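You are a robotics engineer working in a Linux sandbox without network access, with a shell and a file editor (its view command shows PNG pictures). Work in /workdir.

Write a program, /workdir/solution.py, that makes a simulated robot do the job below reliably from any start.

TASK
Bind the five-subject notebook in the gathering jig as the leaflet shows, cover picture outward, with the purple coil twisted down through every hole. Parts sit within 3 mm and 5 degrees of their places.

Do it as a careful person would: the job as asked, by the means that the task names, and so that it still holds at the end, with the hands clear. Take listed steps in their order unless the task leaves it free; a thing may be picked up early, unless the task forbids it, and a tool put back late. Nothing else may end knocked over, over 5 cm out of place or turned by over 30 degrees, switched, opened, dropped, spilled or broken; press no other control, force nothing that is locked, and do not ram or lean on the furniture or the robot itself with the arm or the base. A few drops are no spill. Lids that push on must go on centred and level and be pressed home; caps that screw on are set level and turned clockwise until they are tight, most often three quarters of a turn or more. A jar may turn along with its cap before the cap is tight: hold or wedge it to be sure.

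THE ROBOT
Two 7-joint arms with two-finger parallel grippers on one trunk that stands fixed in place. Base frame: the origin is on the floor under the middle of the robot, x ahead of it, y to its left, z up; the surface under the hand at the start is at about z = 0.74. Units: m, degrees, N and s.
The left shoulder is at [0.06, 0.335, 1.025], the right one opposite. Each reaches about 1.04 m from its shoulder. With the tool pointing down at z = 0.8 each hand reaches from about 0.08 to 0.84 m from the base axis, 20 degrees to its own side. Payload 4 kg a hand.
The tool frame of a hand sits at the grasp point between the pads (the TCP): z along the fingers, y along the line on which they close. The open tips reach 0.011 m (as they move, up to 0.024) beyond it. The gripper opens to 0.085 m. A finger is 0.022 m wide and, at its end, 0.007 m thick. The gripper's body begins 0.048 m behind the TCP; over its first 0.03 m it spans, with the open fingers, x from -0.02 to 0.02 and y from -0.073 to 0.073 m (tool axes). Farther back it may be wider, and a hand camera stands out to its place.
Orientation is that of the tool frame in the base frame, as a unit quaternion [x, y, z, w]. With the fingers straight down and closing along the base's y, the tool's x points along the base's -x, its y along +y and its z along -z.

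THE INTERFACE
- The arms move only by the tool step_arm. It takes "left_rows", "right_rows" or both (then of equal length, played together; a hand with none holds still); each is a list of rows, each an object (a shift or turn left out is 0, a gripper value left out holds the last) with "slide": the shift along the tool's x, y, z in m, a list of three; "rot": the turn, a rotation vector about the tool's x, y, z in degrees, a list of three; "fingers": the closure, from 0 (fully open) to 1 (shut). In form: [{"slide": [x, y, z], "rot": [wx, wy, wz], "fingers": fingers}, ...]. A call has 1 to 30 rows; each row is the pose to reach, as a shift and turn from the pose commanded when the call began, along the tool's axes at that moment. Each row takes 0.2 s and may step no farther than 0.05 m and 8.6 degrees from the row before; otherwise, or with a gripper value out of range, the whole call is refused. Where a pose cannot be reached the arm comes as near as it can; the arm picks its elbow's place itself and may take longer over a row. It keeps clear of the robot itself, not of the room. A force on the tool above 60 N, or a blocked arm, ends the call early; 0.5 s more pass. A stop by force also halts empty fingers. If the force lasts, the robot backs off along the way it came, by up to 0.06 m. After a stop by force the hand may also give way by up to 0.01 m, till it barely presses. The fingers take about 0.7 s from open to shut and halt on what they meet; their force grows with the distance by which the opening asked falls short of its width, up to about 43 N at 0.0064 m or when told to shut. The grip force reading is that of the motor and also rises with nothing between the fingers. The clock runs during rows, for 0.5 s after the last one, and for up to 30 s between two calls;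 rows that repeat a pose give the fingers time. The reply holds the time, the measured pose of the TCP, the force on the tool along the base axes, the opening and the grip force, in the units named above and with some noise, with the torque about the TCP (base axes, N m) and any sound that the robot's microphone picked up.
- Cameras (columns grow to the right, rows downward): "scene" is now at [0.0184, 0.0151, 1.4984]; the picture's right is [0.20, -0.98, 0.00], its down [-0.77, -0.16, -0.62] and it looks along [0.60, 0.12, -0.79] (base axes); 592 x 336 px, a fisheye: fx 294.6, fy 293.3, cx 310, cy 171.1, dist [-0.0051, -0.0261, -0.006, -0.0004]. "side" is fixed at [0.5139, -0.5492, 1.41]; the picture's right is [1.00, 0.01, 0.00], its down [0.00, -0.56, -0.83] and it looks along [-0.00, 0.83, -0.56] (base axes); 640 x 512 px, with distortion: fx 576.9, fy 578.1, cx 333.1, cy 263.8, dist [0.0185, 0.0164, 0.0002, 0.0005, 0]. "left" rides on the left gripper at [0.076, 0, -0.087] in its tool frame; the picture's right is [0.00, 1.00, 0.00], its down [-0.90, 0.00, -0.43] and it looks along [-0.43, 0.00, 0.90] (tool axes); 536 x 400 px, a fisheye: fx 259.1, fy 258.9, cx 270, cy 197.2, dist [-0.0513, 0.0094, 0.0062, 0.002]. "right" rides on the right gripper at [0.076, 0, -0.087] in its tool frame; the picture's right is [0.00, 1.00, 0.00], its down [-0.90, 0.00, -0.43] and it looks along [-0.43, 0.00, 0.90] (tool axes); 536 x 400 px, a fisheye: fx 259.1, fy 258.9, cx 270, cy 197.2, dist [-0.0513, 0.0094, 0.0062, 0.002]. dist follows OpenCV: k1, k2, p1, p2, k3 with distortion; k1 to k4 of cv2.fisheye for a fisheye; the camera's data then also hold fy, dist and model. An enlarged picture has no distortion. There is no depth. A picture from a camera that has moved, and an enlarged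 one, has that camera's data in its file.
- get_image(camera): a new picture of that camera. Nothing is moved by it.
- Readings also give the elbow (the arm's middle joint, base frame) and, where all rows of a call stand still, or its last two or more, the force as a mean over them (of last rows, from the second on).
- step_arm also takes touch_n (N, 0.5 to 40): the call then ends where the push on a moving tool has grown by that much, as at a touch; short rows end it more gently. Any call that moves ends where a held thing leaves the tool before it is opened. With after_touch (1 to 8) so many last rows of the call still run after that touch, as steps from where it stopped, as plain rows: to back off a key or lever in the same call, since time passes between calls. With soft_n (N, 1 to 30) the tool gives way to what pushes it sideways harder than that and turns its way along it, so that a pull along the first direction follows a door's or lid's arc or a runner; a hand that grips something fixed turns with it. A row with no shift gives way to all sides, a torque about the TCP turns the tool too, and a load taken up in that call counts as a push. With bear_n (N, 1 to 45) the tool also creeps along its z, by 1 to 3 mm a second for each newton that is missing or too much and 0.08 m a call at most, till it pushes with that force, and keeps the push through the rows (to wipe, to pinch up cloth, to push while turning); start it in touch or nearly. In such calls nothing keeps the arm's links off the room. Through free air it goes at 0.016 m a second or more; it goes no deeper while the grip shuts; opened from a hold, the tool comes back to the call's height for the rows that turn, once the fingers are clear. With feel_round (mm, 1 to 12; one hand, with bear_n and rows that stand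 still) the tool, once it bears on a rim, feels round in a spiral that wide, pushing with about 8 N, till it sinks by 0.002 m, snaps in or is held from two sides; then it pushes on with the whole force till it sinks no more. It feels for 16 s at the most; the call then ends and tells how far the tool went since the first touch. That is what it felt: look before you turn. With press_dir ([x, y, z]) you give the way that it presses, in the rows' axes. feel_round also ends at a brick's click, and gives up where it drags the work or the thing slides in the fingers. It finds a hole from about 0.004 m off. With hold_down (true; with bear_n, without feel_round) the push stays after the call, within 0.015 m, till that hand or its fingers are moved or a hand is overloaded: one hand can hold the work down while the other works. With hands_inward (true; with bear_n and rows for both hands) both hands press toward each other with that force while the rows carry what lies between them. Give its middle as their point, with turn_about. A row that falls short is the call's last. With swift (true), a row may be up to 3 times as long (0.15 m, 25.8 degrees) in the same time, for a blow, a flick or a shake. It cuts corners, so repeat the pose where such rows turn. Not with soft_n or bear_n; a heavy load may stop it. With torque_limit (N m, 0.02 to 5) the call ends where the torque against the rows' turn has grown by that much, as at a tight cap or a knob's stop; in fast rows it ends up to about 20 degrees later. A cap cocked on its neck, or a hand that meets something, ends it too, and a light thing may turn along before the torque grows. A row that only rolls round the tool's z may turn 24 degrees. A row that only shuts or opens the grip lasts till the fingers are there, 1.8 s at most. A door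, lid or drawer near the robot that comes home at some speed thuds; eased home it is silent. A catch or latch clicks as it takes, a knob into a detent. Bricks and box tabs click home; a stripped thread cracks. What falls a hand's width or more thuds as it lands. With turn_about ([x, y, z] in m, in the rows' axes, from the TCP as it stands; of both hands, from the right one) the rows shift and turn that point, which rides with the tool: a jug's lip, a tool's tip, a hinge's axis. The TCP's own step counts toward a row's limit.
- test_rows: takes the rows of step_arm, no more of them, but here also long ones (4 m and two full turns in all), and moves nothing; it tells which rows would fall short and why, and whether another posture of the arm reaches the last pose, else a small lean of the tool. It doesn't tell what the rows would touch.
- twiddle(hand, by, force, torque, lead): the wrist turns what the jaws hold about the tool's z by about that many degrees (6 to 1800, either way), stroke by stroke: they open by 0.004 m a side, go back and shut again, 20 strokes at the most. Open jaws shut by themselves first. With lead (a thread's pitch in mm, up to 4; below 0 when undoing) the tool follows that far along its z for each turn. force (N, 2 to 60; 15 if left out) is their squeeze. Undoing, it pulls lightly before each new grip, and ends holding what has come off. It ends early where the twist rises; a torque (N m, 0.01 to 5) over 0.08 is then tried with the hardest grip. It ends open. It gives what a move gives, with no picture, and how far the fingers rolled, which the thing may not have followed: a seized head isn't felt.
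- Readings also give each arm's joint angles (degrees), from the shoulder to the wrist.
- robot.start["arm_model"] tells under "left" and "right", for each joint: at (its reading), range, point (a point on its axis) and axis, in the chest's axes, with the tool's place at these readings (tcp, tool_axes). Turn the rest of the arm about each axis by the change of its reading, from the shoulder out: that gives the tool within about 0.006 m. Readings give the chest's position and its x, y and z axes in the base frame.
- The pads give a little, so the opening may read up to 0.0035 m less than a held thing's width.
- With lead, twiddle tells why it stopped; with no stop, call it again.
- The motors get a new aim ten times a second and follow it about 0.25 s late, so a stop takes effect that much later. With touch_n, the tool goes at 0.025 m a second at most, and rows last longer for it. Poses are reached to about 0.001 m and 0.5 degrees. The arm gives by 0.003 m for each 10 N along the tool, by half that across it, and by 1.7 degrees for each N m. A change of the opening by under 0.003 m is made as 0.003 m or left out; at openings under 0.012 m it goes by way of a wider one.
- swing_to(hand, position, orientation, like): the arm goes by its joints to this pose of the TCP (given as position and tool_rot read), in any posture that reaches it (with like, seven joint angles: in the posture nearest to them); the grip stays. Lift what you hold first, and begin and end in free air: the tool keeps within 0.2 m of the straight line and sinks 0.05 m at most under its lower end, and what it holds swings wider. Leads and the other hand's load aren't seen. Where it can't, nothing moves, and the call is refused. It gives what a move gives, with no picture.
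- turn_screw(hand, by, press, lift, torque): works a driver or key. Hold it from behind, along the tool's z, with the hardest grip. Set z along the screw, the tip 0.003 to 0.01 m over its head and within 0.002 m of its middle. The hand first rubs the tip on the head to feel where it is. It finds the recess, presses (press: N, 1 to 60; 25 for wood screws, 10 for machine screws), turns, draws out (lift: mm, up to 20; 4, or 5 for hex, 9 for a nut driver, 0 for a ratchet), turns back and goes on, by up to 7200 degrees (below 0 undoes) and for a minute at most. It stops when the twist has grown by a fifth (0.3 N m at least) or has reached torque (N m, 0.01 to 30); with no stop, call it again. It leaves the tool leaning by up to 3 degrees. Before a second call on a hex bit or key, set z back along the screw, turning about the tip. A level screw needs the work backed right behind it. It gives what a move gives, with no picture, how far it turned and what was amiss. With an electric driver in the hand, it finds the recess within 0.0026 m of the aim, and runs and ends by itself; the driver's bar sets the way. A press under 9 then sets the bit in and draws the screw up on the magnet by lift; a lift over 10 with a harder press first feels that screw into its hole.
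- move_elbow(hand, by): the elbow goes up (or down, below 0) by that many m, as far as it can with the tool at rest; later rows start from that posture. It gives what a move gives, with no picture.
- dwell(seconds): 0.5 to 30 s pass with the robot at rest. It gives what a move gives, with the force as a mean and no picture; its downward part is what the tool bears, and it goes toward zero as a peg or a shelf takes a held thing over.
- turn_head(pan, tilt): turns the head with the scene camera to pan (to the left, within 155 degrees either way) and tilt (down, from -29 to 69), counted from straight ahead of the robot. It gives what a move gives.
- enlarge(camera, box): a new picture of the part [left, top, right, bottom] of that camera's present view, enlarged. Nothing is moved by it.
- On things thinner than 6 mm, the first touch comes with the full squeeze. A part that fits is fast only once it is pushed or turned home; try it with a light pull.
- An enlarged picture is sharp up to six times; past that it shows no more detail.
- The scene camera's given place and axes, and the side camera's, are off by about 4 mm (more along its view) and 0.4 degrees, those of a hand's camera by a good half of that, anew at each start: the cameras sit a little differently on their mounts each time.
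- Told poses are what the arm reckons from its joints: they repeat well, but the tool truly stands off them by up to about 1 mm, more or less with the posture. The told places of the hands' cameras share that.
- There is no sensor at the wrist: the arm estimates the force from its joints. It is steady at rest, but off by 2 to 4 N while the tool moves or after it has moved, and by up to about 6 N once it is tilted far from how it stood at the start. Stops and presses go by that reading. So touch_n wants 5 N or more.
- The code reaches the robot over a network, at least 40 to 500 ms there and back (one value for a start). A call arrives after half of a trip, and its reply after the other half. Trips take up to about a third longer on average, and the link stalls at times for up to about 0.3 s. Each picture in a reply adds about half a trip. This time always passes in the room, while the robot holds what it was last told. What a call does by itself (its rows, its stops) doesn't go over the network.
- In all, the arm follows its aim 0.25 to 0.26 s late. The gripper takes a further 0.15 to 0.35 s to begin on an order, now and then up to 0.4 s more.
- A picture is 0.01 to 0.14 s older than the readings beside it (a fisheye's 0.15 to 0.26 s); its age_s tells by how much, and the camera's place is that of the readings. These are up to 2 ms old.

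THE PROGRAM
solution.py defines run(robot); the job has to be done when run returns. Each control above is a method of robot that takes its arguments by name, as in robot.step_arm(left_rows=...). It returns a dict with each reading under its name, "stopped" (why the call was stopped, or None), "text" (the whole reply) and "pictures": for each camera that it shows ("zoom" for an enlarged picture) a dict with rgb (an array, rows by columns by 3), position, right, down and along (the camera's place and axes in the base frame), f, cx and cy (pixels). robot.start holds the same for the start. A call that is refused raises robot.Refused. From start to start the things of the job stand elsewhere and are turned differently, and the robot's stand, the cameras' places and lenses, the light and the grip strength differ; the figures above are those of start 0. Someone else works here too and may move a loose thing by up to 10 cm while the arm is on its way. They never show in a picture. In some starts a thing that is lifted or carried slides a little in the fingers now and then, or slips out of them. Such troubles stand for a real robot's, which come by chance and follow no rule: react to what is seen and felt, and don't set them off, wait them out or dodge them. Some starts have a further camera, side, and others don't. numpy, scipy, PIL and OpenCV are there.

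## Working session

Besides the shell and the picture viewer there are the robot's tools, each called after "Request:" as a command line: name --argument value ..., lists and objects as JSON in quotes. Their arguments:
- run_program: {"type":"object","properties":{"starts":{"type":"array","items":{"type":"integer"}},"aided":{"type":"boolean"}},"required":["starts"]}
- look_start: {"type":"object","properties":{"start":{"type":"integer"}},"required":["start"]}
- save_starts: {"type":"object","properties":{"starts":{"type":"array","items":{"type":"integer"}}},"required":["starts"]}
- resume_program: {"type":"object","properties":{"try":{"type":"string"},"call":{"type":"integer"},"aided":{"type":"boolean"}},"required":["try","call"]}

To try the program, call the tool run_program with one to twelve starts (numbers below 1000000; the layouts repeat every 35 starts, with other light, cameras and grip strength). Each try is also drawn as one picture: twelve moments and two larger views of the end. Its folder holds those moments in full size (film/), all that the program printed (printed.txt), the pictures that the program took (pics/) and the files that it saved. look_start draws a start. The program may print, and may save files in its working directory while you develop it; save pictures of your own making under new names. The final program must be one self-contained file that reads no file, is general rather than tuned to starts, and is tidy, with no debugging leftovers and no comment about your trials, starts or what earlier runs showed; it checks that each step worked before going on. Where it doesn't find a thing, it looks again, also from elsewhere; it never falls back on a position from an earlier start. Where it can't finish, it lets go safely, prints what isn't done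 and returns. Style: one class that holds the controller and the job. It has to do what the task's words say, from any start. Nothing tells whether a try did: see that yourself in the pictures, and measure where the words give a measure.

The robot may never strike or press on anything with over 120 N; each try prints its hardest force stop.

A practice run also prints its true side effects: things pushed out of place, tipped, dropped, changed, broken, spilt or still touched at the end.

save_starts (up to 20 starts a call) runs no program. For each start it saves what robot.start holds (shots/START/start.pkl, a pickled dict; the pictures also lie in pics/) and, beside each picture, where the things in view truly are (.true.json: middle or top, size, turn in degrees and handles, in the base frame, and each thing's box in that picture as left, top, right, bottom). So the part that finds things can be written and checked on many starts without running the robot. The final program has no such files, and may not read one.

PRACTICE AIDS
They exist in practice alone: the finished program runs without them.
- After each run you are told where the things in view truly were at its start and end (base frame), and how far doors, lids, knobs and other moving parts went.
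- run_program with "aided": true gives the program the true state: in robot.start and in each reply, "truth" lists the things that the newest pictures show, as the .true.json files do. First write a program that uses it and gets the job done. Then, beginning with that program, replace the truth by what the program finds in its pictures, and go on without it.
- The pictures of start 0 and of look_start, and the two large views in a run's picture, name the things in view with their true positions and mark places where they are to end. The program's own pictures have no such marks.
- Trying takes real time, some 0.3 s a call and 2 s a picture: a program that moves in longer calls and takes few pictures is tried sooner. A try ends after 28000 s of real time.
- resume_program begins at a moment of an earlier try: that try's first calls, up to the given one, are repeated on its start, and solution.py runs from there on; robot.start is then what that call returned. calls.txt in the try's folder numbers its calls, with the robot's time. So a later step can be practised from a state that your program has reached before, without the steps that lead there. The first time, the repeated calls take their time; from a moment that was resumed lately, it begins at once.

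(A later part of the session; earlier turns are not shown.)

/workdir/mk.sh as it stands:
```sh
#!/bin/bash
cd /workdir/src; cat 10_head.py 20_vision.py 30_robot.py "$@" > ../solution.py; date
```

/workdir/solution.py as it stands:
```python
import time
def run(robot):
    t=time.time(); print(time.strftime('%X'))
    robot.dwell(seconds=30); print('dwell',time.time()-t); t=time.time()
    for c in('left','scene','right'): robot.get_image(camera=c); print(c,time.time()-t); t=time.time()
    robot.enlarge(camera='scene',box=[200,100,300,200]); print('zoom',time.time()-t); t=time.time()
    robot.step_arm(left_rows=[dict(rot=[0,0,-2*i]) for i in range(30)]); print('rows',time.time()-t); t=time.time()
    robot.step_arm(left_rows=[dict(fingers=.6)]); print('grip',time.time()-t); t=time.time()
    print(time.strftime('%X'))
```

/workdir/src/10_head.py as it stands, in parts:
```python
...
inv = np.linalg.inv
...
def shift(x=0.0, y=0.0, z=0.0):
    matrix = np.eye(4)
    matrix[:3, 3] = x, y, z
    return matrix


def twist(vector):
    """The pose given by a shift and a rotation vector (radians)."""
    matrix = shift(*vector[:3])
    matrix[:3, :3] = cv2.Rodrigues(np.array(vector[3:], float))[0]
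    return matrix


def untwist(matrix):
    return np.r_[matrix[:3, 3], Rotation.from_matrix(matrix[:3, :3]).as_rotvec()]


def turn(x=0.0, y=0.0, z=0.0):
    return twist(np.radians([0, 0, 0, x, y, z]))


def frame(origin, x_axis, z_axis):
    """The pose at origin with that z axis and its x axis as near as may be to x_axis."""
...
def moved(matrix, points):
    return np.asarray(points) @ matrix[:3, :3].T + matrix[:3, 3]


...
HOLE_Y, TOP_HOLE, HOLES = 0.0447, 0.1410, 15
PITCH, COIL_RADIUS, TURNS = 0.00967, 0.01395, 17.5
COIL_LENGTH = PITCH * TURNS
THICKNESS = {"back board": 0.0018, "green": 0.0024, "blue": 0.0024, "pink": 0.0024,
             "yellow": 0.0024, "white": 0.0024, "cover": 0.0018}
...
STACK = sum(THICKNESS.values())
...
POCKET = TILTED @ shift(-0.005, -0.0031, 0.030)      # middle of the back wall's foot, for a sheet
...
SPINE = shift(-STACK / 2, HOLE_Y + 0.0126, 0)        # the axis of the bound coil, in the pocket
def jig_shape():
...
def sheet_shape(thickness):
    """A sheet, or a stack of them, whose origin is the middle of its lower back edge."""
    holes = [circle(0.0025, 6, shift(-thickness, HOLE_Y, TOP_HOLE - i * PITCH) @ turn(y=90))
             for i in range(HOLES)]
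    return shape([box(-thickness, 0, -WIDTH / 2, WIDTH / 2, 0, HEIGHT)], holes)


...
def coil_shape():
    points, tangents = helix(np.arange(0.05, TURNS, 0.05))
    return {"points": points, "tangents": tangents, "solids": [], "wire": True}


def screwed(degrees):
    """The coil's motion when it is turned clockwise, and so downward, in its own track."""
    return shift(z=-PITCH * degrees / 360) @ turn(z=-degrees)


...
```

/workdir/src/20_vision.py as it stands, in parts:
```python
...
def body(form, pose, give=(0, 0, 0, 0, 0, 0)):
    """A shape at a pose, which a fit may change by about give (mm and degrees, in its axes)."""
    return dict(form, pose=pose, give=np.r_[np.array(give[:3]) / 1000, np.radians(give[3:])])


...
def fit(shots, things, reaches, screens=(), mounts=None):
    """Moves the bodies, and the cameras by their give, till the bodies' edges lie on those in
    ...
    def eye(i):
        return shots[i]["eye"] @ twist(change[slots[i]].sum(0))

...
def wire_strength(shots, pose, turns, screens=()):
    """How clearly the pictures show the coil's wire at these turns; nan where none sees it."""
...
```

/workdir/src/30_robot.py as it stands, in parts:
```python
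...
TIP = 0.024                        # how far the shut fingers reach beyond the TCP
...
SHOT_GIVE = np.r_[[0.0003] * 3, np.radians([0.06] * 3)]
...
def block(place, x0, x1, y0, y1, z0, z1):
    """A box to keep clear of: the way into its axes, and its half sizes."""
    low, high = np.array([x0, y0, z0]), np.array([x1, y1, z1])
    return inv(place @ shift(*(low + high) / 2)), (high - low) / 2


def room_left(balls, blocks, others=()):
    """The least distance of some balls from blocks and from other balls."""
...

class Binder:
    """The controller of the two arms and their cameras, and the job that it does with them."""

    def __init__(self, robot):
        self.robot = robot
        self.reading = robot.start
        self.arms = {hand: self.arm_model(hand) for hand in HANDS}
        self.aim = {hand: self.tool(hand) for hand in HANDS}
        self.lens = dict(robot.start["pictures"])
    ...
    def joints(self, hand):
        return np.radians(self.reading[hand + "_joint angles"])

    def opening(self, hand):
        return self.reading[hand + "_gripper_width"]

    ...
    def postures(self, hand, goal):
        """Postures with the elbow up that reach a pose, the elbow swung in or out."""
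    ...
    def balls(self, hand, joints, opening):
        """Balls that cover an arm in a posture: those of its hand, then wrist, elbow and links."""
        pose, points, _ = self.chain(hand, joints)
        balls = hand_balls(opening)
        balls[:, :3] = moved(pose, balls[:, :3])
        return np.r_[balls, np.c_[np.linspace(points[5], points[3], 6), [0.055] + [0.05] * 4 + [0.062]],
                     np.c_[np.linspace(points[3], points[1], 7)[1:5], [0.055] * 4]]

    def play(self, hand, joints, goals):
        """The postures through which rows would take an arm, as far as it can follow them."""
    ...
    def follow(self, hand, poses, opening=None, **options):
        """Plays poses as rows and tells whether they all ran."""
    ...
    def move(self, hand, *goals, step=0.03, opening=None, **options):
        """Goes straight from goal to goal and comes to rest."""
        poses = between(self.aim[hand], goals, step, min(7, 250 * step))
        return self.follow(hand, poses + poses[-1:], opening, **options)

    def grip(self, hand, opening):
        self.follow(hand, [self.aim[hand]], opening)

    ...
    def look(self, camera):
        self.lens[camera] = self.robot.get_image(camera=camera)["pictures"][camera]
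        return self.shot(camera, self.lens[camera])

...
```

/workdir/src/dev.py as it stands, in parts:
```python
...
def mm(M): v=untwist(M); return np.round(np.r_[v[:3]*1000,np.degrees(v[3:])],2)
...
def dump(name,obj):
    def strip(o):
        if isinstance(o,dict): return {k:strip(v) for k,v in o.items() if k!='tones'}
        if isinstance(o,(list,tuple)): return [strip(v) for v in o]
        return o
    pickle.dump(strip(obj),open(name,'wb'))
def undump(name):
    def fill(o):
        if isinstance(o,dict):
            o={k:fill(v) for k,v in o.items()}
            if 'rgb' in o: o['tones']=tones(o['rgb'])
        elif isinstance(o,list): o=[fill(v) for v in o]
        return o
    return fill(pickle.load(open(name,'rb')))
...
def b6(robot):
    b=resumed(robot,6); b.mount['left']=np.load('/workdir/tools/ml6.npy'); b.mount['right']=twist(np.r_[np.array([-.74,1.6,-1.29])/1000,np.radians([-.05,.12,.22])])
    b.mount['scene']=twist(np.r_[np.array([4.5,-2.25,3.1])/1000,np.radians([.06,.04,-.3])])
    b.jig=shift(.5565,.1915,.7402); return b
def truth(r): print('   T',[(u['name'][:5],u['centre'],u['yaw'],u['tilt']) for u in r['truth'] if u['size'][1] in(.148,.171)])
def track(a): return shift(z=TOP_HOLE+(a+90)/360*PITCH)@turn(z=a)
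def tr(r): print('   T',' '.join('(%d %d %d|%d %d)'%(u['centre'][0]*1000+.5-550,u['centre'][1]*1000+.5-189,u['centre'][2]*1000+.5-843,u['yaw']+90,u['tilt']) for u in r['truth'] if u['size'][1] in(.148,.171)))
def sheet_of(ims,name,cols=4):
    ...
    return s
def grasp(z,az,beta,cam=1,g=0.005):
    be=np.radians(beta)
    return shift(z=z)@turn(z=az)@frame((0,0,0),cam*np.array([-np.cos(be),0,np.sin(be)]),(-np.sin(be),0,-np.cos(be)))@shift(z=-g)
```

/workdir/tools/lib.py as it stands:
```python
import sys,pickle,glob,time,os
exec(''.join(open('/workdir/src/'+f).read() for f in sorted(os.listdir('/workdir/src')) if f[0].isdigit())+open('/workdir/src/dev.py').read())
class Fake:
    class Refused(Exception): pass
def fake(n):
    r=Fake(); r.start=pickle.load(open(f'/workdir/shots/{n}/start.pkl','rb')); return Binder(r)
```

Request:
run_program --starts '[1,2,3,4]' --aided true

```text
start 1: the program ran to its end; ended at 41 s after 7 calls; force stops 0; side effects: none; picture: runs/021_start1/film.png
truly, at the start (base frame, m): back board middle [0.597, 0.011, 0.829], turned -106.0 degrees; punched section middle [0.722, 0.453, 0.829], turned -59.0 degrees; punched section middle [0.716, -0.023, 0.829], turned -106.0 degrees; punched section middle [0.616, 0.39, 0.829], turned -59.0 degrees; punched section middle [0.537, 0.028, 0.829], turned -106.0 degrees; punched section middle [0.656, -0.006, 0.829], turned -106.0 degrees; front cover middle [0.669, 0.422, 0.829], turned -59.0 degrees; short binding coil middle [0.551, 0.351, 0.837], turned -59.0 degrees; sample board middle [0.563, -0.178, 0.755], turned -90.0 degrees; collating rack middle [0.617, 0.005, 0.77], turned -106.0 degrees; sample board middle [0.563, -0.26, 0.755], turned -90.0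 degrees
truly, at the end (base frame, m): back board middle [0.597, 0.011, 0.829], turned -106.0 degrees; punched section middle [0.722, 0.453, 0.829], turned -59.0 degrees; punched section middle [0.716, -0.023, 0.829], turned -106.0 degrees; punched section middle [0.616, 0.39, 0.829], turned -59.0 degrees; punched section middle [0.537, 0.028, 0.829], turned -106.0 degrees; punched section middle [0.656, -0.006, 0.829], turned -106.0 degrees; front cover middle [0.669, 0.422, 0.829], turned -59.0 degrees; short binding coil middle [0.551, 0.351, 0.837], turned -59.0 degrees; sample board middle [0.563, -0.178, 0.755], turned -90.0 degrees; collating rack middle [0.617, 0.005, 0.77], turned -106.0 degrees; sample board middle [0.563, -0.26, 0.755], turned -90.0 degrees
09:41:41
dwell 10.382776737213135
left 1.194265365600586
scene 1.05906343460083
right 0.911522388458252
zoom 1.5780198574066162
rows 2.8518106937408447
grip 0.9833848476409912
09:42:00

start 2: the program ran to its end; ended at 40 s after 7 calls; force stops 0; side effects: none; picture: runs/021_start2/film.png
truly, at the start (base frame, m): back board middle [0.661, -0.08, 0.829], turned -105.0 degrees; punched section middle [0.713, 0.353, 0.829], turned -96.0 degrees; punched section middle [0.78, -0.111, 0.829], turned -105.0 degrees; punched section middle [0.59, 0.366, 0.829], turned -96.0 degrees; punched section middle [0.6, -0.064, 0.829], turned -105.0 degrees; punched section middle [0.72, -0.095, 0.829], turned -105.0 degrees; front cover middle [0.652, 0.359, 0.829], turned -96.0 degrees; short binding coil middle [0.514, 0.374, 0.837], turned -96.0 degrees; sample board middle [0.563, -0.228, 0.755], turned -90.0 degrees; sample board middle [0.563, -0.31, 0.755], turned -90.0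 degrees; collating rack middle [0.611, 0.363, 0.78], turned -96.0 degrees; sample board middle [0.563, -0.392, 0.755], turned -91.0 degrees; collating rack middle [0.681, -0.085, 0.77], turned -105.0 degrees; drying rack middle [0.641, -0.31, 0.747], turned -90.0 degrees
truly, at the end (base frame, m): back board middle [0.661, -0.08, 0.829], turned -105.0 degrees; punched section middle [0.713, 0.353, 0.829], turned -96.0 degrees; punched section middle [0.78, -0.111, 0.829], turned -105.0 degrees; punched section middle [0.59, 0.366, 0.829], turned -96.0 degrees; punched section middle [0.6, -0.064, 0.829], turned -105.0 degrees; punched section middle [0.72, -0.095, 0.829], turned -105.0 degrees; front cover middle [0.652, 0.359, 0.829], turned -96.0 degrees; short binding coil middle [0.514, 0.374, 0.837], turned -96.0 degrees; sample board middle [0.563, -0.228, 0.755], turned -90.0 degrees; sample board middle [0.563, -0.31, 0.755], turned -90.0 degrees; collating rack middle [0.611, 0.363, 0.78], turned -96.0 degrees; sample board middle [0.563, -0.392, 0.755], turned -91.0 degrees; collating rack middle [0.681, -0.085, 0.77], turned -105.0 degrees; drying rack middle [0.641, -0.31, 0.747], turned -90.0 degrees
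09:41:41
dwell 11.463192701339722
left 1.246598243713379
scene 0.8873882293701172
right 0.7565946578979492
zoom 0.9347054958343506
rows 2.6654953956604004
grip 0.9302711486816406
09:42:00

start 3: the program ran to its end; ended at 39 s after 7 calls; force stops 0; side effects: none; picture: runs/021_start3/film.png
truly, at the start (base frame, m): back board middle [0.607, -0.021, 0.829], turned -90.0 degrees; punched section middle [0.688, 0.379, 0.829], turned -95.0 degrees; punched section middle [0.731, -0.022, 0.829], turned -90.0 degrees; punched section middle [0.564, 0.389, 0.829], turned -95.0 degrees; punched section middle [0.545, -0.021, 0.829], turned -90.0 degrees; punched section middle [0.669, -0.022, 0.829], turned -90.0 degrees; front cover middle [0.626, 0.384, 0.829], turned -95.0 degrees; short binding coil middle [0.489, 0.395, 0.837], turned -95.0 degrees; sample board middle [0.513, -0.178, 0.755], turned -90.0 degrees; collating rack middle [0.585, 0.387, 0.78], turned -95.0 degrees; sample board middle [0.513, -0.26, 0.755], turned -90.0 degrees; collating rack middle [0.628, -0.022, 0.77], turned -90.0 degrees; drying rack middle [0.591, -0.26, 0.747], turned -90.0 degrees; sample board middle [0.669, -0.178, 0.755], turned -91.0 degrees; sample board middle [0.513, -0.342, 0.755], turned -91.0 degrees; sample board middle [0.669, -0.26, 0.755], turned -89.0 degrees
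truly, at the end (base frame, m): back board middle [0.607, -0.021, 0.829], turned -90.0 degrees; punched section middle [0.688, 0.379, 0.829], turned -95.0 degrees; punched section middle [0.731, -0.022, 0.829], turned -90.0 degrees; punched section middle [0.564, 0.389, 0.829], turned -95.0 degrees; punched section middle [0.545, -0.021, 0.829], turned -90.0 degrees; punched section middle [0.669, -0.022, 0.829], turned -90.0 degrees; front cover middle [0.626, 0.384, 0.829], turned -95.0 degrees; short binding coil middle [0.489, 0.395, 0.837], turned -95.0 degrees; sample board middle [0.513, -0.178, 0.755], turned -90.0 degrees; collating rack middle [0.585, 0.387, 0.78], turned -95.0 degrees; sample board middle [0.513, -0.26, 0.755], turned -90.0 degrees; collating rack middle [0.628, -0.022, 0.77], turned -90.0 degrees; drying rack middle [0.591, -0.26, 0.747], turned -90.0 degrees; sample board middle [0.669, -0.178, 0.755], turned -91.0 degrees; sample board middle [0.513, -0.342, 0.755], turned -91.0 degrees; sample board middle [0.669, -0.26, 0.755], turned -89.0 degrees
09:41:41
dwell 13.087632894515991
left 1.5935239791870117
scene 1.0152068138122559
right 0.6823301315307617
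zoom 1.0056769847869873
rows 2.7590997219085693
grip 0.9644286632537842
09:42:02

start 4: the program ran to its end; ended at 39 s after 7 calls; force stops 0; side effects: none; picture: runs/021_start4/film.png
truly, at the start (base frame, m): back board middle [0.632, -0.105, 0.829], turned -93.0 degrees; punched section middle [0.716, 0.315, 0.829], turned -107.0 degrees; punched section middle [0.756, -0.111, 0.829], turned -93.0 degrees; punched section middle [0.598, 0.352, 0.829], turned -107.0 degrees; punched section middle [0.57, -0.102, 0.829], turned -93.0 degrees; punched section middle [0.694, -0.108, 0.829], turned -93.0 degrees; front cover middle [0.657, 0.334, 0.829], turned -108.0 degrees; short binding coil middle [0.525, 0.375, 0.837], turned -108.0 degrees; sample board middle [0.513, -0.228, 0.755], turned -90.0 degrees; collating rack middle [0.618, 0.346, 0.78], turned -107.0 degrees; sample board middle [0.513, -0.31, 0.755], turned -90.0 degrees; collating rack middle [0.653, -0.106, 0.77], turned -93.0 degrees; drying rack middle [0.591, -0.31, 0.747], turned -90.0 degrees; sample board middle [0.669, -0.228, 0.755], turned -91.0 degrees; sample board middle [0.513, -0.392, 0.755], turned -91.0 degrees; sample board middle [0.669, -0.31, 0.755], turned -89.0 degrees
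truly, at the end (base frame, m): back board middle [0.632, -0.105, 0.829], turned -93.0 degrees; punched section middle [0.716, 0.315, 0.829], turned -107.0 degrees; punched section middle [0.756, -0.111, 0.829], turned -93.0 degrees; punched section middle [0.598, 0.352, 0.829], turned -107.0 degrees; punched section middle [0.57, -0.102, 0.829], turned -93.0 degrees; punched section middle [0.694, -0.108, 0.829], turned -93.0 degrees; front cover middle [0.657, 0.334, 0.829], turned -108.0 degrees; short binding coil middle [0.525, 0.375, 0.837], turned -108.0 degrees; sample board middle [0.513, -0.228, 0.755], turned -90.0 degrees; collating rack middle [0.618, 0.346, 0.78], turned -107.0 degrees; sample board middle [0.513, -0.31, 0.755], turned -90.0 degrees; collating rack middle [0.653, -0.106, 0.77], turned -93.0 degrees; drying rack middle [0.591, -0.31, 0.747], turned -90.0 degrees; sample board middle [0.669, -0.228, 0.755], turned -91.0 degrees; sample board middle [0.513, -0.392, 0.755], turned -91.0 degrees; sample board middle [0.669, -0.31, 0.755], turned -89.0 degrees
09:41:38
dwell 12.403026819229126
left 1.0175485610961914
scene 0.7942941188812256
right 0.7139356136322021
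zoom 1.3000779151916504
rows 2.8121402263641357
grip 0.8542017936706543
09:41:57
```

```bash
cd /workdir; cat > tools/g3.py <<'E'
exec(open('/workdir/tools/lib.py').read()); b=fake(6)
def STOP(y,z,az,dip):
    M=shift(-STACK/2-.001,y,z)@turn(z=az)@turn(y=-dip)@frame((0,0,0),(0,0,-1),(-1,0,0))
    return M@shift(0,.007,-.024)
print(STOP(-.04,.12,-135,12), moved(STOP(-.04,.12,-135,12),[(0,.007,.024),(0,-.007,.024),(.011,-.007,.024),(-.011,-.007,.024)]))
for jx in(.558,.608,.658):
  for jy in(.142,.242):
    J=shift(jx,jy,.74); S=J@POCKET@SPINE
    blocks=[block(J,-1,1,.355,1,-1,2),block(J,-1,1,-1,1,-1,0.0)]
    stack=[block(J@POCKET,-STACK,0,-WIDTH/2,WIDTH/2,0,HEIGHT),block(J@POCKET,-.024,.006,-.06,.031,0,.06)]
    P=S@STOP(-.04,.115,-135,12)
    qs=b.postures('right',P); q=min(qs,key=lambda q:abs(q[6])+.3*abs(q[2]))
    rb=b.balls('right',q,0)
    print(jx,jy,np.round(np.degrees(q)),'stack %.3f low %.3f'%(room_left(rb[4:],stack),(rb[:,2]-rb[:,3]).min()))
    for name,gs in(('free',[S@grasp(.174,a,30) for a in(-130,-160,-190,-220,-250)]),('free15',[S@grasp(.174,a,15) for a in(-130,-160,-190,-220,-250)]),
        ('str',[S@turn(z=a)@shift(.006)@grasp(.148,0,0) for a in(-233,-270,-307)])):
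      out=[]
      for q in b.postures('left',gs[0])[:3]:
        ps=b.play('left',q,gs)
        if ps: out.append('q3 %d j4 %d j7 %d..%d room %.3f hand %.3f stack %.3f'%(np.degrees(q[2]),np.degrees(min(p[3] for p in ps)),np.degrees(ps[0][6]),np.degrees(ps[-1][6]),min(room_left(b.balls('left',p,.042),blocks) for p in ps),min(room_left(b.balls('left',p,.042),[],rb) for p in ps),min(room_left(b.balls('left',p,.042)[4:],stack) for p in ps)))
      print('    ',name,out[:1])
E
python3 tools/g3.py
```

```text
[[-0.147  -0.7071  0.6917 -0.0303]
 [-0.147   0.7071  0.6917 -0.0516]
 [-0.9781  0.     -0.2079  0.125 ]
 [ 0.      0.      0.      1.    ]] [[-0.0187 -0.0301  0.12  ]
 [-0.0088 -0.04    0.12  ]
 [-0.0104 -0.0416  0.1092]
 [-0.0072 -0.0384  0.1308]]
0.558 0.142 [ 57.  50.  20. 119.   9. -60. 155.] stack 0.007 low 0.831
     free ['q3 12 j4 79 j7 -81..57 room -0.031 hand 0.031 stack 0.036']
     free15 ['q3 4 j4 71 j7 -70..50 room 0.041 hand 0.030 stack 0.039']
     str ['q3 0 j4 64 j7 40..106 room 0.113 hand 0.013 stack 0.024']
0.558 0.242 [ 71.  55.  29. 105.   3. -47. 147.] stack 0.007 low 0.831
     free ['q3 12 j4 79 j7 -73..68 room 0.028 hand 0.031 stack 0.036']
     free15 ['q3 5 j4 72 j7 -61..61 room 0.095 hand 0.030 stack 0.039']
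     str ['q3 0 j4 68 j7 50..115 room 0.154 hand 0.013 stack 0.024']
0.608 0.142 [ 44.  50.   8. 112.  13. -54. 162.] stack 0.007 low 0.831
     free ['q3 12 j4 68 j7 -76..56 room -0.026 hand 0.031 stack 0.036']
     free15 ['q3 5 j4 57 j7 -67..51 room 0.051 hand 0.030 stack 0.039']
     str ['q3 0 j4 49 j7 41..109 room 0.118 hand 0.013 stack 0.024']
0.608 0.242 [ 59.  55.  19.  98.   6. -43. 153.] stack 0.007 low 0.831
     free ['q3 12 j4 67 j7 -70..65 room 0.029 hand 0.031 stack 0.036']
     free15 ['q3 5 j4 59 j7 -59..61 room 0.100 hand 0.030 stack 0.039']
     str ['q3 0 j4 53 j7 50..117 room 0.154 hand 0.013 stack 0.024']
0.658 0.142 [   9.   61.  -40.  102.    3.  -42. -152.] stack 0.007 low 0.831
     free ['q3 11 j4 54 j7 -72..56 room -0.009 hand 0.031 stack 0.036']
     free15 ['q3 5 j4 40 j7 -65..54 room 0.073 hand 0.030 stack 0.039']
     str ['q3 0 j4 26 j7 42..113 room 0.126 hand 0.013 stack 0.024']
0.658 0.242 [ 49.  57.   9.  90.   9. -38. 159.] stack 0.007 low 0.831
     free ['q3 12 j4 53 j7 -66..65 room 0.044 hand 0.031 stack 0.036']
     free15 ['q3 5 j4 42 j7 -57..62 room 0.119 hand 0.030 stack 0.039']
     str ['q3 0 j4 33 j7 50..121 room 0.154 hand 0.013 stack 0.024']
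```

```bash
cd /workdir; python3 - <<'E'
s=open('src/10_head.py').read()
a=s.index('def screwed'); 
s=s[:a]+'''def track(phase):
    """The coil's pose on the spine once its tip has gone round to that angle; clockwise is down,
    and at -90 the tip is in the middle of the top hole."""
    return shift(z=TOP_HOLE + (phase + 90) / 360 * PITCH) @ turn(z=phase)


JIG, COIL = jig_shape(), coil_shape()
SHEETS = {name: sheet_shape(thickness) for name, thickness in THICKNESS.items()}
'''
open('src/10_head.py','w').write(s)
s=open('src/dev.py').read()
s=s.replace("def track(a): return shift(z=TOP_HOLE+(a+90)/360*PITCH)@turn(z=a)\n","")
s=s[:s.index('def grasp(')]
open('src/dev.py','w').write(s)
s=open('src/30_robot.py').read()
s=s.replace('''class Binder:''','''def coil_grasp(height, azimuth, tilt, camera_side=1):
    """The tool pose with the middle of the pads on an upright axis at that height, the hand
    standing off toward that azimuth and tilted that far; the camera is above or below it."""
    return (shift(z=height) @ turn(z=azimuth) @ turn(y=180 + tilt) @ turn(z=90 - 90 * camera_side)
            @ shift(z=-0.005))


class Setback(Exception):
    """A step that did not work."""


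class Binder:''')
open('src/30_robot.py','w').write(s)
E
cat > src/60_thread.py <<'E'

    # ------------------------------------------------------------ twisting the coil in

    def gauge(self):
        """Measures with the right camera how the coil stands on the spine and how far its tip has
        come. Returns by how much the tip lags and how far the cover's top has been dragged."""
        shot = dict(self.look("right"), give=SHOT_GIVE / 10)
        pocket = self.seen @ inv(SPINE)
        screens = [body(sheet_shape(STACK - 0.0025), pocket), body(JIG, pocket @ inv(POCKET))]
        cover = body(SHEETS["cover"], pocket @ self.cover, (2, 2, 2, 1, 1, 1))
        coil = body(COIL, self.seen @ self.lean @ track(self.phase), (3, 3, 3, 2, 2, 0.05))
        fit([shot], [cover, coil], (3, 3, 2, 1.2, 0.8, 0.6), screens)
        self.lean = inv(self.seen) @ coil["pose"] @ inv(track(self.phase))
        self.cover = inv(pocket) @ cover["pose"]
        turns = np.arange(-1.5, 2, 0.01)
        strength = wire_strength([shot], coil["pose"], turns, screens + [cover])
        score = np.cumsum(np.nan_to_num(0.1 - strength))
        likely = turns[score > score.max() - 0.6]
        lag = 360 * likely[np.abs(likely).argmin()]
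        self.phase += lag
        corner = (0, HOLE_Y, TOP_HOLE)
        drag = moved(self.cover, corner) - moved(COVER_PLACE, corner)
        M=shift(z=(max(0,track(self.phase)[2,3])+TOP_HOLE)/2); print(' %5d az %d coil'%(self.phase,self.azimuth),mm(inv(M)@self.lean@M)[:5].round(1),'%.2f'%coil['support'],'cover',(drag*1000).round(1),'%.2f'%cover['support'],'lag %d (%d)'%(lag,360*turns[score.argmax()])) #dev
        return lag, drag

    def sweep(self, by):
        """The left hand sets the coil right on the spine and turns it clockwise by that much."""
        grasp = inv(self.spine @ self.lean @ track(self.phase)) @ self.aim["left"]
        drift = self.drifts.get((self.azimuth, by), np.zeros(6))
        aim = shift(0, 0.0003, 0.0003 + 0.0008 * np.clip(-1 - self.phase / 100, 0, 1))
        error = untwist(inv(aim) @ self.lean)
        shares = np.r_[0, np.linspace(0, 1, int(abs(by) / 7) + 2), 1]
        self.follow("left", [
            self.spine @ aim @ twist(error * (i == 0) / 2 - drift * share)
            @ track(self.phase - by * share) @ grasp for i, share in enumerate(shares)])
        key = self.azimuth, by
        self.phase, self.azimuth, self.lean = self.phase - by, self.azimuth - by, aim
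        lag, drag = self.gauge()
        if not lag:
            self.drifts[key] = drift + 0.4 * untwist(inv(aim) @ self.lean)
        return lag, drag

    def coil_top(self):
        return track(self.phase)[2, 3] + COIL_LENGTH

    def regrip(self, backward):
        """Takes the coil anew at the start of a stroke, or at its end to turn backward."""
        top = self.coil_top()
        if self.steadying and top < 0.245:
            self.stop_cover()
        if self.steadying:
            self.grip("right", COIL_GRIP)
        self.grip("left", 0.042 if self.steadying else 0.055)
        if not self.steadying: self.gauge() #dev
        if top > 0.172:
            self.stroke = (-130, -250)
            grasps = [coil_grasp(max(top - 0.028, 0.177), 0, tilt) for tilt in (15, 30, 40)]
        else:
            self.stroke = (-240, -300)
            grasps = [shift(0.006) @ coil_grasp(top - 0.016, 0, 0)]
        start, end = self.stroke[::-1] if backward else self.stroke
        for grasp in grasps:
            back, forth = [[self.spine @ turn(z=azimuth) @ grasp for azimuth in
                            np.linspace(a, b, int(abs(a - b) / 8) + 2)]
                           for a, b in ((self.azimuth, start), (start, end))]
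            postures = self.play("left", self.joints("left"), back + forth)
            if postures and min(joints[3] for joints in postures) > 0.4 and self.room("left", postures, 0.045, ("stack",)) > 0.005:
                break
        else:
            raise Setback("no room for a stroke")
        print('regrip',round(top,4),np.degrees(np.arccos(-grasp[2,2])).round(),self.reading['left_joint angles']) #dev
        self.move("left", *back)
        self.azimuth = start
        self.grip("left", COIL_GRIP)
        if self.steadying:
            self.grip("right", 0.036)
        self.lean = np.eye(4)
        self.gauge()

    def stop_cover(self):
        """The right hand lets go of the coil and stands a fingertip before the cover."""
        stop = self.seen @ shift(-STACK / 2 - 0.001, -0.04, 0.115) @ turn(z=-135) @ turn(y=258)
        stop = stop @ turn(z=180) @ shift(0, 0.007, -TIP)
        self.move("right", self.aim["right"] @ shift(z=-0.045), step=0.015)
        front = self.seen @ shift(-0.035) @ inv(self.seen)
        self.move("right", front @ self.aim["right"])
        self.move("right", front @ stop, opening=0)
        self.move("right", stop, step=0.008)
        self.steadying = False

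    def twist_in(self):
        back = 0
        while self.phase > FINISH + 15:
            by = -60 if back else min(60, self.phase - FINISH)
            if not self.stroke[1] <= self.azimuth - by <= self.stroke[0]:
                self.regrip(by < 0)
            lag, drag = self.sweep(by)
            back = by > 0 and (lag > 25 or drag[0] < -0.002)
            if back: print('BACK') #dev
E
cat > src/x12.py <<'E'
COIL_GRIP=.027; FINISH=-5775; COVER_PLACE=shift(THICKNESS['cover']-STACK)
def room(self,hand,postures,opening,skip=()):
    J=self.jig; other='right'; ob=self.balls(other,self.joints(other),self.opening(other))
    return min(room_left(self.balls(hand,q,opening),[block(J,-1,1,.345,1,-1,2)],ob) for q in postures)
Binder.room=room
def run(robot):
    b=b6(robot); d=undump('/workdir/runs/020_start6/d.pkl'); b.aim=d['aim']; b.phase=d['a']; b.seen=d['SR']; b.lean=d['dev']; b.cover=COVER_PLACE
    b.spine=b.jig@POCKET@SPINE; b.drifts={}; b.azimuth=-130; b.stroke=(-130,-250); b.steadying=True
    b.grip('left',.027); b.grip('right',.036); b.gauge()
    try: b.twist_in()
    finally: dump('d.pkl',{k:getattr(b,k) for k in'aim phase seen lean cover drifts azimuth stroke steadying'.split()})
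    b.grip('left',.05); b.gauge(); b.move('left',b.aim['left']@shift(z=-.08)); b.move('right',b.aim['right']@shift(z=-.08)); b.look('right')
    tr(robot.get_image(camera='scene'))
E
python3 - <<'E'
exec(open('/workdir/tools/lib.py').read())
def grasp(z,az,beta,cam=1,g=0.005):
    be=np.radians(beta)
    return shift(z=z)@turn(z=az)@frame((0,0,0),cam*np.array([-np.cos(be),0,np.sin(be)]),(-np.sin(be),0,-np.cos(be)))@shift(z=-g)
print(abs(grasp(.2,-130,30)-coil_grasp(.2,-130,30)).max(),abs(grasp(.2,-130,82,-1)-coil_grasp(.2,-130,82,-1)).max())
print(shift(-STACK / 2 - 0.001, -0.04, 0.115) @ turn(z=-135) @ turn(y=258)@ turn(z=180) @ shift(0, 0.007, -TIP))
E
./mk.sh 60_thread.py dev.py x12.py; tail -2 runs/020_start6/calls.txt
```

```text
1.6653345369377348e-16 3.608224830031759e-16
[[-0.147  -0.7071  0.6917 -0.0303]
 [-0.147   0.7071  0.6917 -0.0516]
 [-0.9781 -0.     -0.2079  0.12  ]
 [ 0.      0.      0.      1.    ]]
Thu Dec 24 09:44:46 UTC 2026
314 667.6 s step_arm
315 672.1 s step_arm
```

Request:
resume_program --try "020_start6" --call 315 --aided true

```text
start 6: the program ran to its end; ended at 1507 s after 406 calls; force stops 0; side effects: none; picture: runs/022_start6/film.png
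truly, at the start (base frame, m): back board middle [0.565, -0.041, 0.829], turned -82.0 degrees; punched section middle [0.619, 0.389, 0.829], turned -81.0 degrees; punched section middle [0.688, -0.024, 0.829], turned -82.0 degrees; punched section middle [0.497, 0.369, 0.829], turned -81.0 degrees; punched section middle [0.504, -0.05, 0.829], turned -82.0 degrees; punched section middle [0.627, -0.032, 0.829], turned -82.0 degrees; front cover middle [0.559, 0.379, 0.829], turned -81.0 degrees; short binding coil middle [0.422, 0.357, 0.837], turned -81.0 degrees; collating rack middle [0.518, 0.372, 0.78], turned -81.0 degrees; sample board middle [0.463, -0.178, 0.755], turned -90.0 degrees; collating rack middle [0.586, -0.038, 0.77], turned -82.0 degrees; sample board middle [0.463, -0.26, 0.755], turned -90.0 degrees; sample board middle [0.619, -0.178, 0.755], turned -91.0 degrees; drying rack middle [0.541, -0.26, 0.747], turned -90.0 degrees; sample board middle [0.619, -0.26, 0.755], turned -89.0 degrees; sample board middle [0.463, -0.342, 0.755], turned -91.0 degrees
truly, at the end (base frame, m): back board middle [0.57, 0.19, 0.843], turned -90.0 degrees; punched section middle [0.568, 0.189, 0.843], turned -90.0 degrees; punched section middle [0.566, 0.189, 0.844], turned -90.0 degrees; punched section middle [0.563, 0.189, 0.844], turned -90.0 degrees; punched section middle [0.561, 0.189, 0.845], turned -90.0 degrees; punched section middle [0.559, 0.19, 0.845], turned -90.0 degrees; front cover middle [0.556, 0.191, 0.845], turned -90.0 degrees; short binding coil middle [0.565, 0.247, 0.843], turned -95.0 degrees; collating rack middle [0.586, -0.038, 0.77], turned -82.0 degrees; collating rack middle [0.518, 0.372, 0.78], turned -81.0 degrees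; leaflet middle [0.854, 0.163, 0.873], turned -97.0 degrees; sample board middle [0.463, -0.178, 0.755], turned -90.0 degrees; sample board middle [0.619, -0.178, 0.755], turned -91.0 degrees; sample board middle [0.463, -0.26, 0.755], turned -90.0 degrees; drying rack middle [0.541, -0.26, 0.747], turned -90.0 degrees
[ 4.8  7.2 -0.1] 0.73 lag 0 (-118)
regrip 0.1675 0.0 [4.7, 42.9, -6.7, 66.3, 3.1, 81.1, 109.0]
 -5402 az -240 coil [ 0.3 -0.5  0.   0.1 -0.4] 0.69 cover [ 4.2  6.8 -0. ] 0.68 lag 0 (-107)
 -5462 az -300 coil [ 1.1 -0.4  0.6  0.4 -0.2] 0.78 cover [ 4.6  6.3 -0.2] 0.75 lag 0 (136)
 -5462 az -300 coil [ 1.7 -0.8 -0.4 -0.3  0. ] 0.82 cover [ 4.6  6.4 -0.2] 0.76 lag 0 (-61)
regrip 0.1659 0.0 [4.4, 43.1, -7.1, 66.4, 3.3, 81.1, 109.0]
 -5462 az -240 coil [-0.9 -0.7 -0.5 -0.3 -0.4] 0.72 cover [ 4.   5.4 -0.2] 0.75 lag 0 (-64)
 -5515 az -300 coil [ 1.6 -0.6  0.9  0.4 -0.3] 0.79 cover [ 4.   5.5 -0.1] 0.71 lag 7 (201)
 -5515 az -300 coil [ 2.2 -1.  -0.3 -0.2  0.1] 0.83 cover [ 4.2  5.7 -0.1] 0.73 lag 0 (-10)
regrip 0.1645 0.0 [4.5, 42.8, -7.4, 67.1, 3.9, 80.3, 108.6]
 -5515 az -240 coil [-0.7 -0.9 -0.4  0.2  0. ] 0.70 cover [ 4.   4.7 -0. ] 0.72 lag 0 (-7)
 -5575 az -300 coil [ 2.2 -0.5  1.   0.5 -0.3] 0.79 cover [ 4.   5.3 -0. ] 0.71 lag 0 (0)
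 -5575 az -300 coil [ 2.8 -0.8 -0.2 -0.2  0.1] 0.82 cover [ 4.2  5.5 -0.1] 0.73 lag 0 (-3)
regrip 0.1629 0.0 [3.8, 43.1, -8.1, 67.0, 3.8, 80.1, 108.6]
 -5575 az -240 coil [-0.1 -0.7 -0.4 -0.1 -0.7] 0.71 cover [ 4.2  5.3 -0.1] 0.73 lag 0 (0)
 -5635 az -300 coil [ 2.4 -0.4  0.9  0.1 -0.7] 0.84 cover [ 4.3  6.2 -0.1] 0.70 lag 0 (-7)
 -5635 az -300 coil [ 3.1 -0.6 -0.2 -0.5  0. ] 0.81 cover [ 4.5  6.4 -0.1] 0.73 lag 0 (3)
regrip 0.1613 0.0 [4.7, 42.9, -7.0, 67.6, 3.6, 79.6, 108.8]
 -5635 az -240 coil [-0.4 -1.  -0.4  0.2 -0.3] 0.71 cover [ 4.3  5.7 -0.2] 0.72 lag 0 (3)
 -5695 az -300 coil [ 1.4 -0.9  0.4  0.3 -0.1] 0.89 cover [ 4.4  5.6 -0.3] 0.76 lag 0 (-500)
 -5695 az -300 coil [ 1.8 -0.9 -0.4 -0.1 -0.2] 0.89 cover [ 4.6  5.7 -0.2] 0.75 lag 0 (-496)
regrip 0.1597 0.0 [4.2, 43.4, -7.4, 67.1, 3.5, 80.1, 108.7]
 -5691 az -240 coil [-0.6 -0.8 -0.6 -0.  -0.3] 0.70 cover [ 3.8  4.7 -0.2] 0.73 lag 3 (14)
 -5751 az -300 coil [ 1.8 -0.9  1.3  0.3 -0.8] 0.88 cover [ 4.1  5.3 -0.1] 0.70 lag 0 (-453)
 -5751 az -300 coil [ 2.9 -0.2 -0.2 -0.2 -0.3] 0.88 cover [ 4.3  5.5 -0.1] 0.75 lag 0 (-446)
regrip 0.1581 0.0 [4.2, 42.9, -7.7, 68.2, 4.0, 79.0, 108.3]
 -5751 az -240 coil [-0.9 -0.4 -0.4  0.1  0. ] 0.76 cover [ 3.9  5.8 -0.2] 0.73 lag 0 (-428)
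 -5774 az -263 coil [ 0.8 -0.   0.9  0.1 -0.3] 0.78 cover [ 4.5  5.7 -0.2] 0.76 lag 0 (-421)
 -5774 az -263 coil [ 1.8 -0.2 -0.5 -0.6 -0.2] 0.84 cover [ 4.7  5.8 -0.2] 0.76 lag 0 (-417)
   T (20 1 0|0 80) (18 0 0|0 80) (16 0 1|0 80) (13 0 1|0 80) (11 0 2|0 80) (9 1 2|0 80) (6 2 2|0 80) (15 58 0|-5 80)
```

View /workdir/runs/022_start6/film.png

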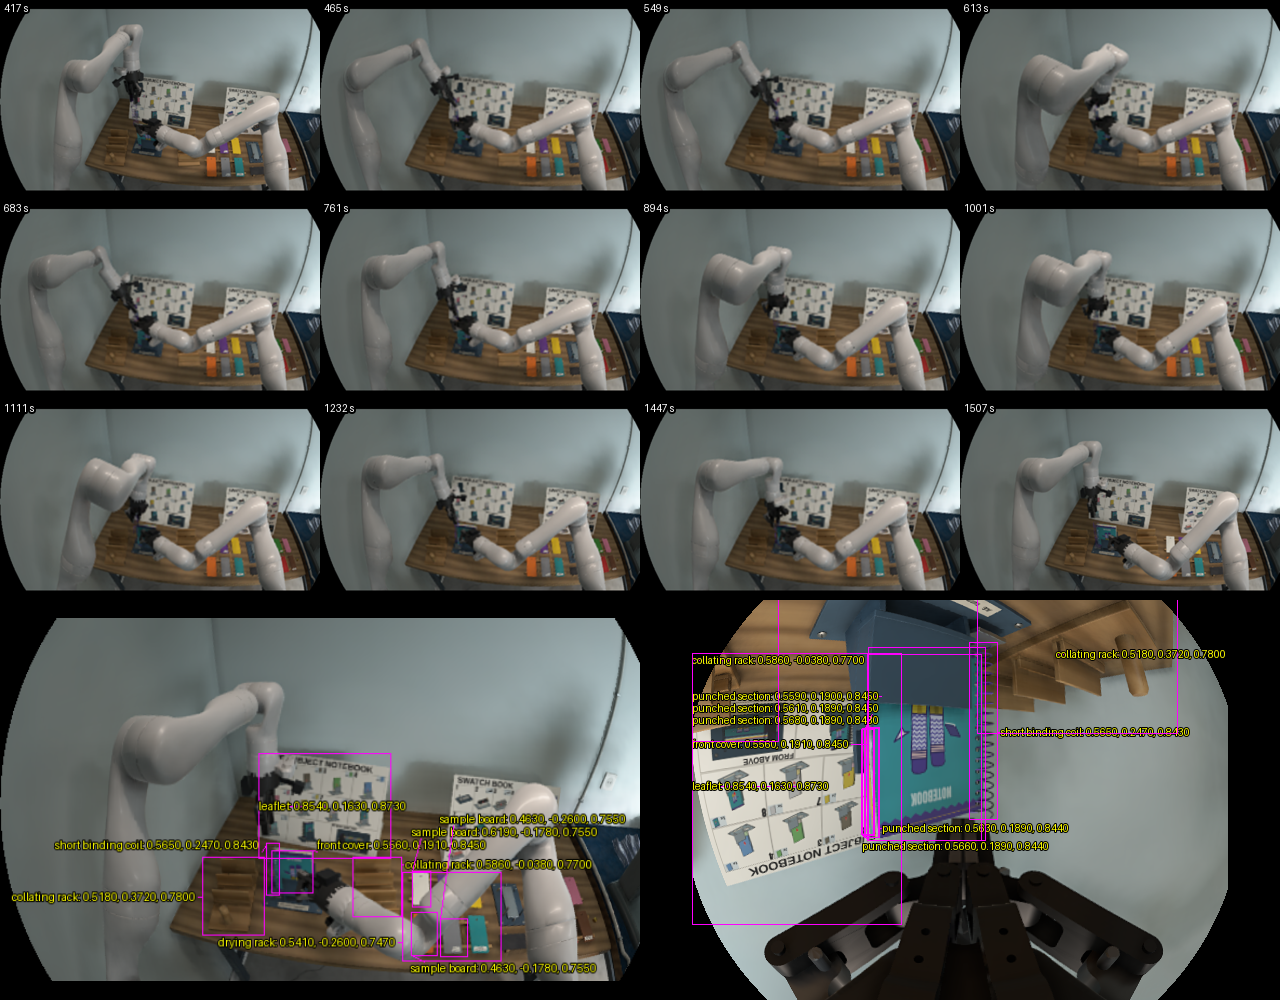

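```bash
cd /workdir; grep -v regrip runs/022_start6/printed.txt | sed 's/  */ /g; s/\[ /[/g; s/coil //; s/cover //; s/az //' | awk 'NR%1==0' | sed -n '22,66p'; grep -c BACK runs/022_start6/printed.txt; grep regrip runs/022_start6/printed.txt | awk 'NR%5==1'; ls -l --time-style=full-iso runs/022_start6/pics/*.png | awk 'NR%20==1{print $7,$9}' | cut -c1-8,19-
```

```text
 -2220 -130 [-0.6 0.8 0. 0.6 -0.3] 0.84 [-1. 1.4 -0.1] 0.96 lag 0 (-68)
 -2280 -190 [0.5 -0.4 1.3 0.6 -0. ] 0.73 [-0.7 1.3 0. ] 0.97 lag 0 (-17)
 -2340 -250 [0.5 -0.6 0.7 0.4 -0.3] 0.75 [-0.6 1.3 0. ] 0.96 lag 0 (14)
 -2340 -130 [0. -0.3 0.3 0.4 -0.3] 0.85 [-0.4 1.3 -0.2] 0.96 lag 0 (14)
 -2396 -190 [1.4 -0.1 1.3 0.4 -0.3] 0.75 [-0.4 1.8 -0.2] 0.95 lag 3 (10)
 -2456 -250 [0.2 -0.2 0.4 0.8 0.2] 0.76 [-0.5 1.2 -0.3] 0.96 lag 0 (-194)
 -2456 -130 [-0.4 0.3 0.2 0.5 -0.3] 0.88 [-0.6 1.2 -0.4] 0.97 lag 0 (-194)
 -2516 -190 [1. -0.4 1. 0.3 -0.2] 0.73 [-0.4 1.5 -0.3] 0.94 lag 0 (-140)
 -2576 -250 [-0.1 -0.4 0.8 0.5 -0. ] 0.75 [-0.7 1.4 -0.2] 0.96 lag 0 (-75)
 -2576 -250 [1. 0.5 -0.6 0.2 3.4] 0.28 [0.2 0.9 -0.1] 0.75 lag 0 (-71)
 -2576 -130 [-0. 0.8 -1.1 -1.4 2.1] 0.41 [1.1 1.2 -0.3] 0.72 lag 0 (-57)
 -2636 -190 [0.8 -0.6 0.2 -0. 0. ] 0.34 [1.2 0.8 -0. ] 0.74 lag 0 (-17)
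 -2696 -250 [1.2 -0.8 1. 0.4 -0. ] 0.38 [1.4 1.2 0. ] 0.74 lag 0 (14)
 -2696 -250 [1.7 0.8 -0.2 0.4 2.3] 0.28 [1.8 1.7 -0. ] 0.76 lag 0 (10)
 -2696 -130 [0.8 0.2 -1. -1.4 1.3] 0.41 [2. 1.9 -0. ] 0.73 lag 0 (21)
 -2756 -190 [1.9 -0.2 0.5 0.4 -0.1] 0.37 [2.3 1.9 -0.2] 0.75 lag 0 (3)
 -2816 -250 [1.5 -0.4 0.4 -0.1 -0.4] 0.41 [2.1 2.6 -0.2] 0.74 lag 0 (25)
 -2762 -250 [1.5 1. -0.2 -0.2 1.6] 0.26 [2.4 2.9 -0.1] 0.70 lag 54 (64)
 -2773 -130 [-0.2 0.9 -1.2 -1.4 1.9] 0.42 [2.6 2.8 -0.1] 0.73 lag -10 (-25)
 -2833 -190 [1.6 -0.8 1.4 -0. -0.4] 0.36 [2.3 2. 0. ] 0.71 lag 0 (-183)
 -2893 -250 [0.6 -1.1 0.7 -0.2 -0.1] 0.41 [2.3 2. -0.1] 0.75 lag 0 (-122)
 -2893 -250 [-0.5 -0.4 -1. -0.5 3.1] 0.42 [2. 1.9 -0. ] 0.72 lag 0 (-93)
 -2893 -130 [-0.4 0.1 -1.2 -1.5 1.8] 0.46 [2.5 2. 0. ] 0.73 lag 0 (-97)
 -2953 -190 [1.3 -0.8 0.8 0. -0.3] 0.36 [2.3 2.2 -0. ] 0.72 lag 0 (-61)
 -3013 -250 [0.9 -0.7 0.8 0.3 -0.2] 0.42 [2.3 3.2 -0.1] 0.69 lag 0 (-10)
 -3017 -250 [1.2 -0.6 -0.6 0. 1.2] 0.46 [2.8 3.8 -0.2] 0.68 lag -3 (-10)
 -3017 -130 [0.6 0.5 -1. -1.1 1.1] 0.45 [3.2 4.1 -0.2] 0.79 lag 0 (0)
 -3077 -190 [1.6 -1.1 0.7 0.1 -0.1] 0.38 [2.8 3.5 -0.1] 0.72 lag 0 (-35)
 -3137 -250 [1.7 -0.4 1.1 0.2 -0.6] 0.43 [2.1 2.8 -0.1] 0.68 lag 0 (10)
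 -3137 -250 [0.8 0.7 -0.8 0.1 2.9] 0.40 [2.5 3.3 -0.2] 0.69 lag 0 (10)
 -3137 -130 [0.8 0.7 -0.9 -1.1 1.3] 0.45 [2.7 3.9 -0.2] 0.70 lag 0 (10)
 -3197 -190 [1.5 -1. 1.2 0.2 -0.3] 0.38 [2.5 2.6 -0. ] 0.73 lag 0 (-179)
 -3257 -250 [1.9 -0.1 0.1 0.2 -0.3] 0.45 [2.8 3.5 -0.1] 0.75 lag 0 (-122)
 -3257 -250 [1.8 -0.3 -0.6 -0.5 1.4] 0.44 [2.7 3.6 -0. ] 0.70 lag 0 (-107)
 -3257 -130 [0. 0.9 -1. -1.2 1.7] 0.50 [2.6 3.5 -0.1] 0.70 lag 0 (79)
 -3317 -190 [1.9 -1. 1.4 0.5 -0.3] 0.38 [2.4 2.8 0.1] 0.68 lag 0 (-64)
 -3377 -250 [1. -0.9 0.7 0. 0.1] 0.47 [2.5 3.2 0. ] 0.66 lag 0 (3)
 -3377 -250 [0.7 -0.8 -0.7 0. 0.8] 0.44 [2.9 3.6 -0.2] 0.86 lag 0 (205)
 -3377 -130 [0.6 -0.1 -0.8 -0.7 0.4] 0.47 [3.1 4. -0.2] 0.81 lag 0 (7)
 -3498 -190 [2.4 -1.2 1. 0.3 -0.6] 0.38 [2.9 4. -0.1] 0.70 lag -61 (-75)
 -3558 -250 [1.6 0.3 0.1 0.4 -0.5] 0.45 [2.7 3.7 -0.1] 0.69 lag 0 (36)
 -3515 -250 [0.5 0.2 -0.8 -0. 2.5] 0.45 [2.5 3.6 -0.1] 0.70 lag 43 (57)
 -3515 -130 [1.5 0.5 -0.8 -0.9 0.9] 0.47 [3. 4.2 -0.1] 0.75 lag 0 (10)
 -3575 -190 [0.9 -0.5 0.9 0.5 0. ] 0.44 [2.8 3.3 -0.2] 0.75 lag 0 (46)
 -3635 -250 [1.9 -1.3 0.7 0.2 -0.2] 0.49 [1.8 2.5 -0.2] 0.66 lag 0 (111)
2
regrip 0.2695 15.0 [-9.0, 33.6, -3.3, 72.4, -26.9, 78.3, 79.8]
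regrip 0.253 15.0 [0.2, 36.3, -1.0, 65.9, -13.4, 82.8, 70.1]
regrip 0.237 15.0 [-1.6, 35.8, -0.7, 69.9, -16.0, 79.4, 73.0]
regrip 0.2219 15.0 [-1.5, 36.8, -0.5, 71.1, -16.3, 78.2, 73.6]
regrip 0.2036 15.0 [0.6, 36.7, 1.0, 74.2, -15.7, 74.3, 73.9]
regrip 0.1899 15.0 [0.0, 36.6, 0.0, 74.8, -15.0, 73.5, 73.5]
regrip 0.1739 15.0 [-0.3, 36.8, -0.2, 74.5, -15.2, 73.8, 73.8]
regrip 0.1645 0.0 [4.5, 42.8, -7.4, 67.1, 3.9, 80.3, 108.6]
00:00:00 runs/022_start6/pics/371_right.png
00:00:00 runs/022_start6/pics/445_right.png
00:00:00 runs/022_start6/pics/508_right.png
00:00:00 runs/022_start6/pics/560_right.png
00:00:00 runs/022_start6/pics/611_right.png
00:00:00 runs/022_start6/pics/663_right.png
00:00:00 runs/022_start6/pics/715_right.png
00:00:00 runs/022_start6/pics/762_right.png
```

```bash
cd /workdir; P=runs/022_start6/pics; ls $P/*right.png | wc -l; python3 - <<'E'
import glob,cv2,numpy as np
f=sorted(glob.glob('/workdir/runs/022_start6/pics/*right.png'))
ims=[cv2.imread(f[i]) for i in(31,62,100,-3)]
cv2.imwrite('/workdir/v/a.png',cv2.resize(np.concatenate([np.concatenate(ims[:2],1),np.concatenate(ims[2:],1)],0),None,fx=1.3,fy=1.3,interpolation=cv2.INTER_CUBIC))
print([x[-13:] for x in (f[31],f[62],f[100],f[-3])])
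E
cat $P/371_right.json
```

```text
152
['485_right.png', '566_right.png', '663_right.png', '783_right.png']
{"position": [0.5121, 0.1619, 0.8903], "right": [-0.8052, 0.5748, 0.1458], "down": [0.002, -0.2433, 0.97], "along": [0.593, 0.7813, 0.1948], "f": 259.1, "cx": 270.0, "cy": 197.2, "fy": 258.9, "dist": [-0.0513, 0.0094, 0.0062, 0.002], "model": "fisheye", "age_s": 0.232}
```

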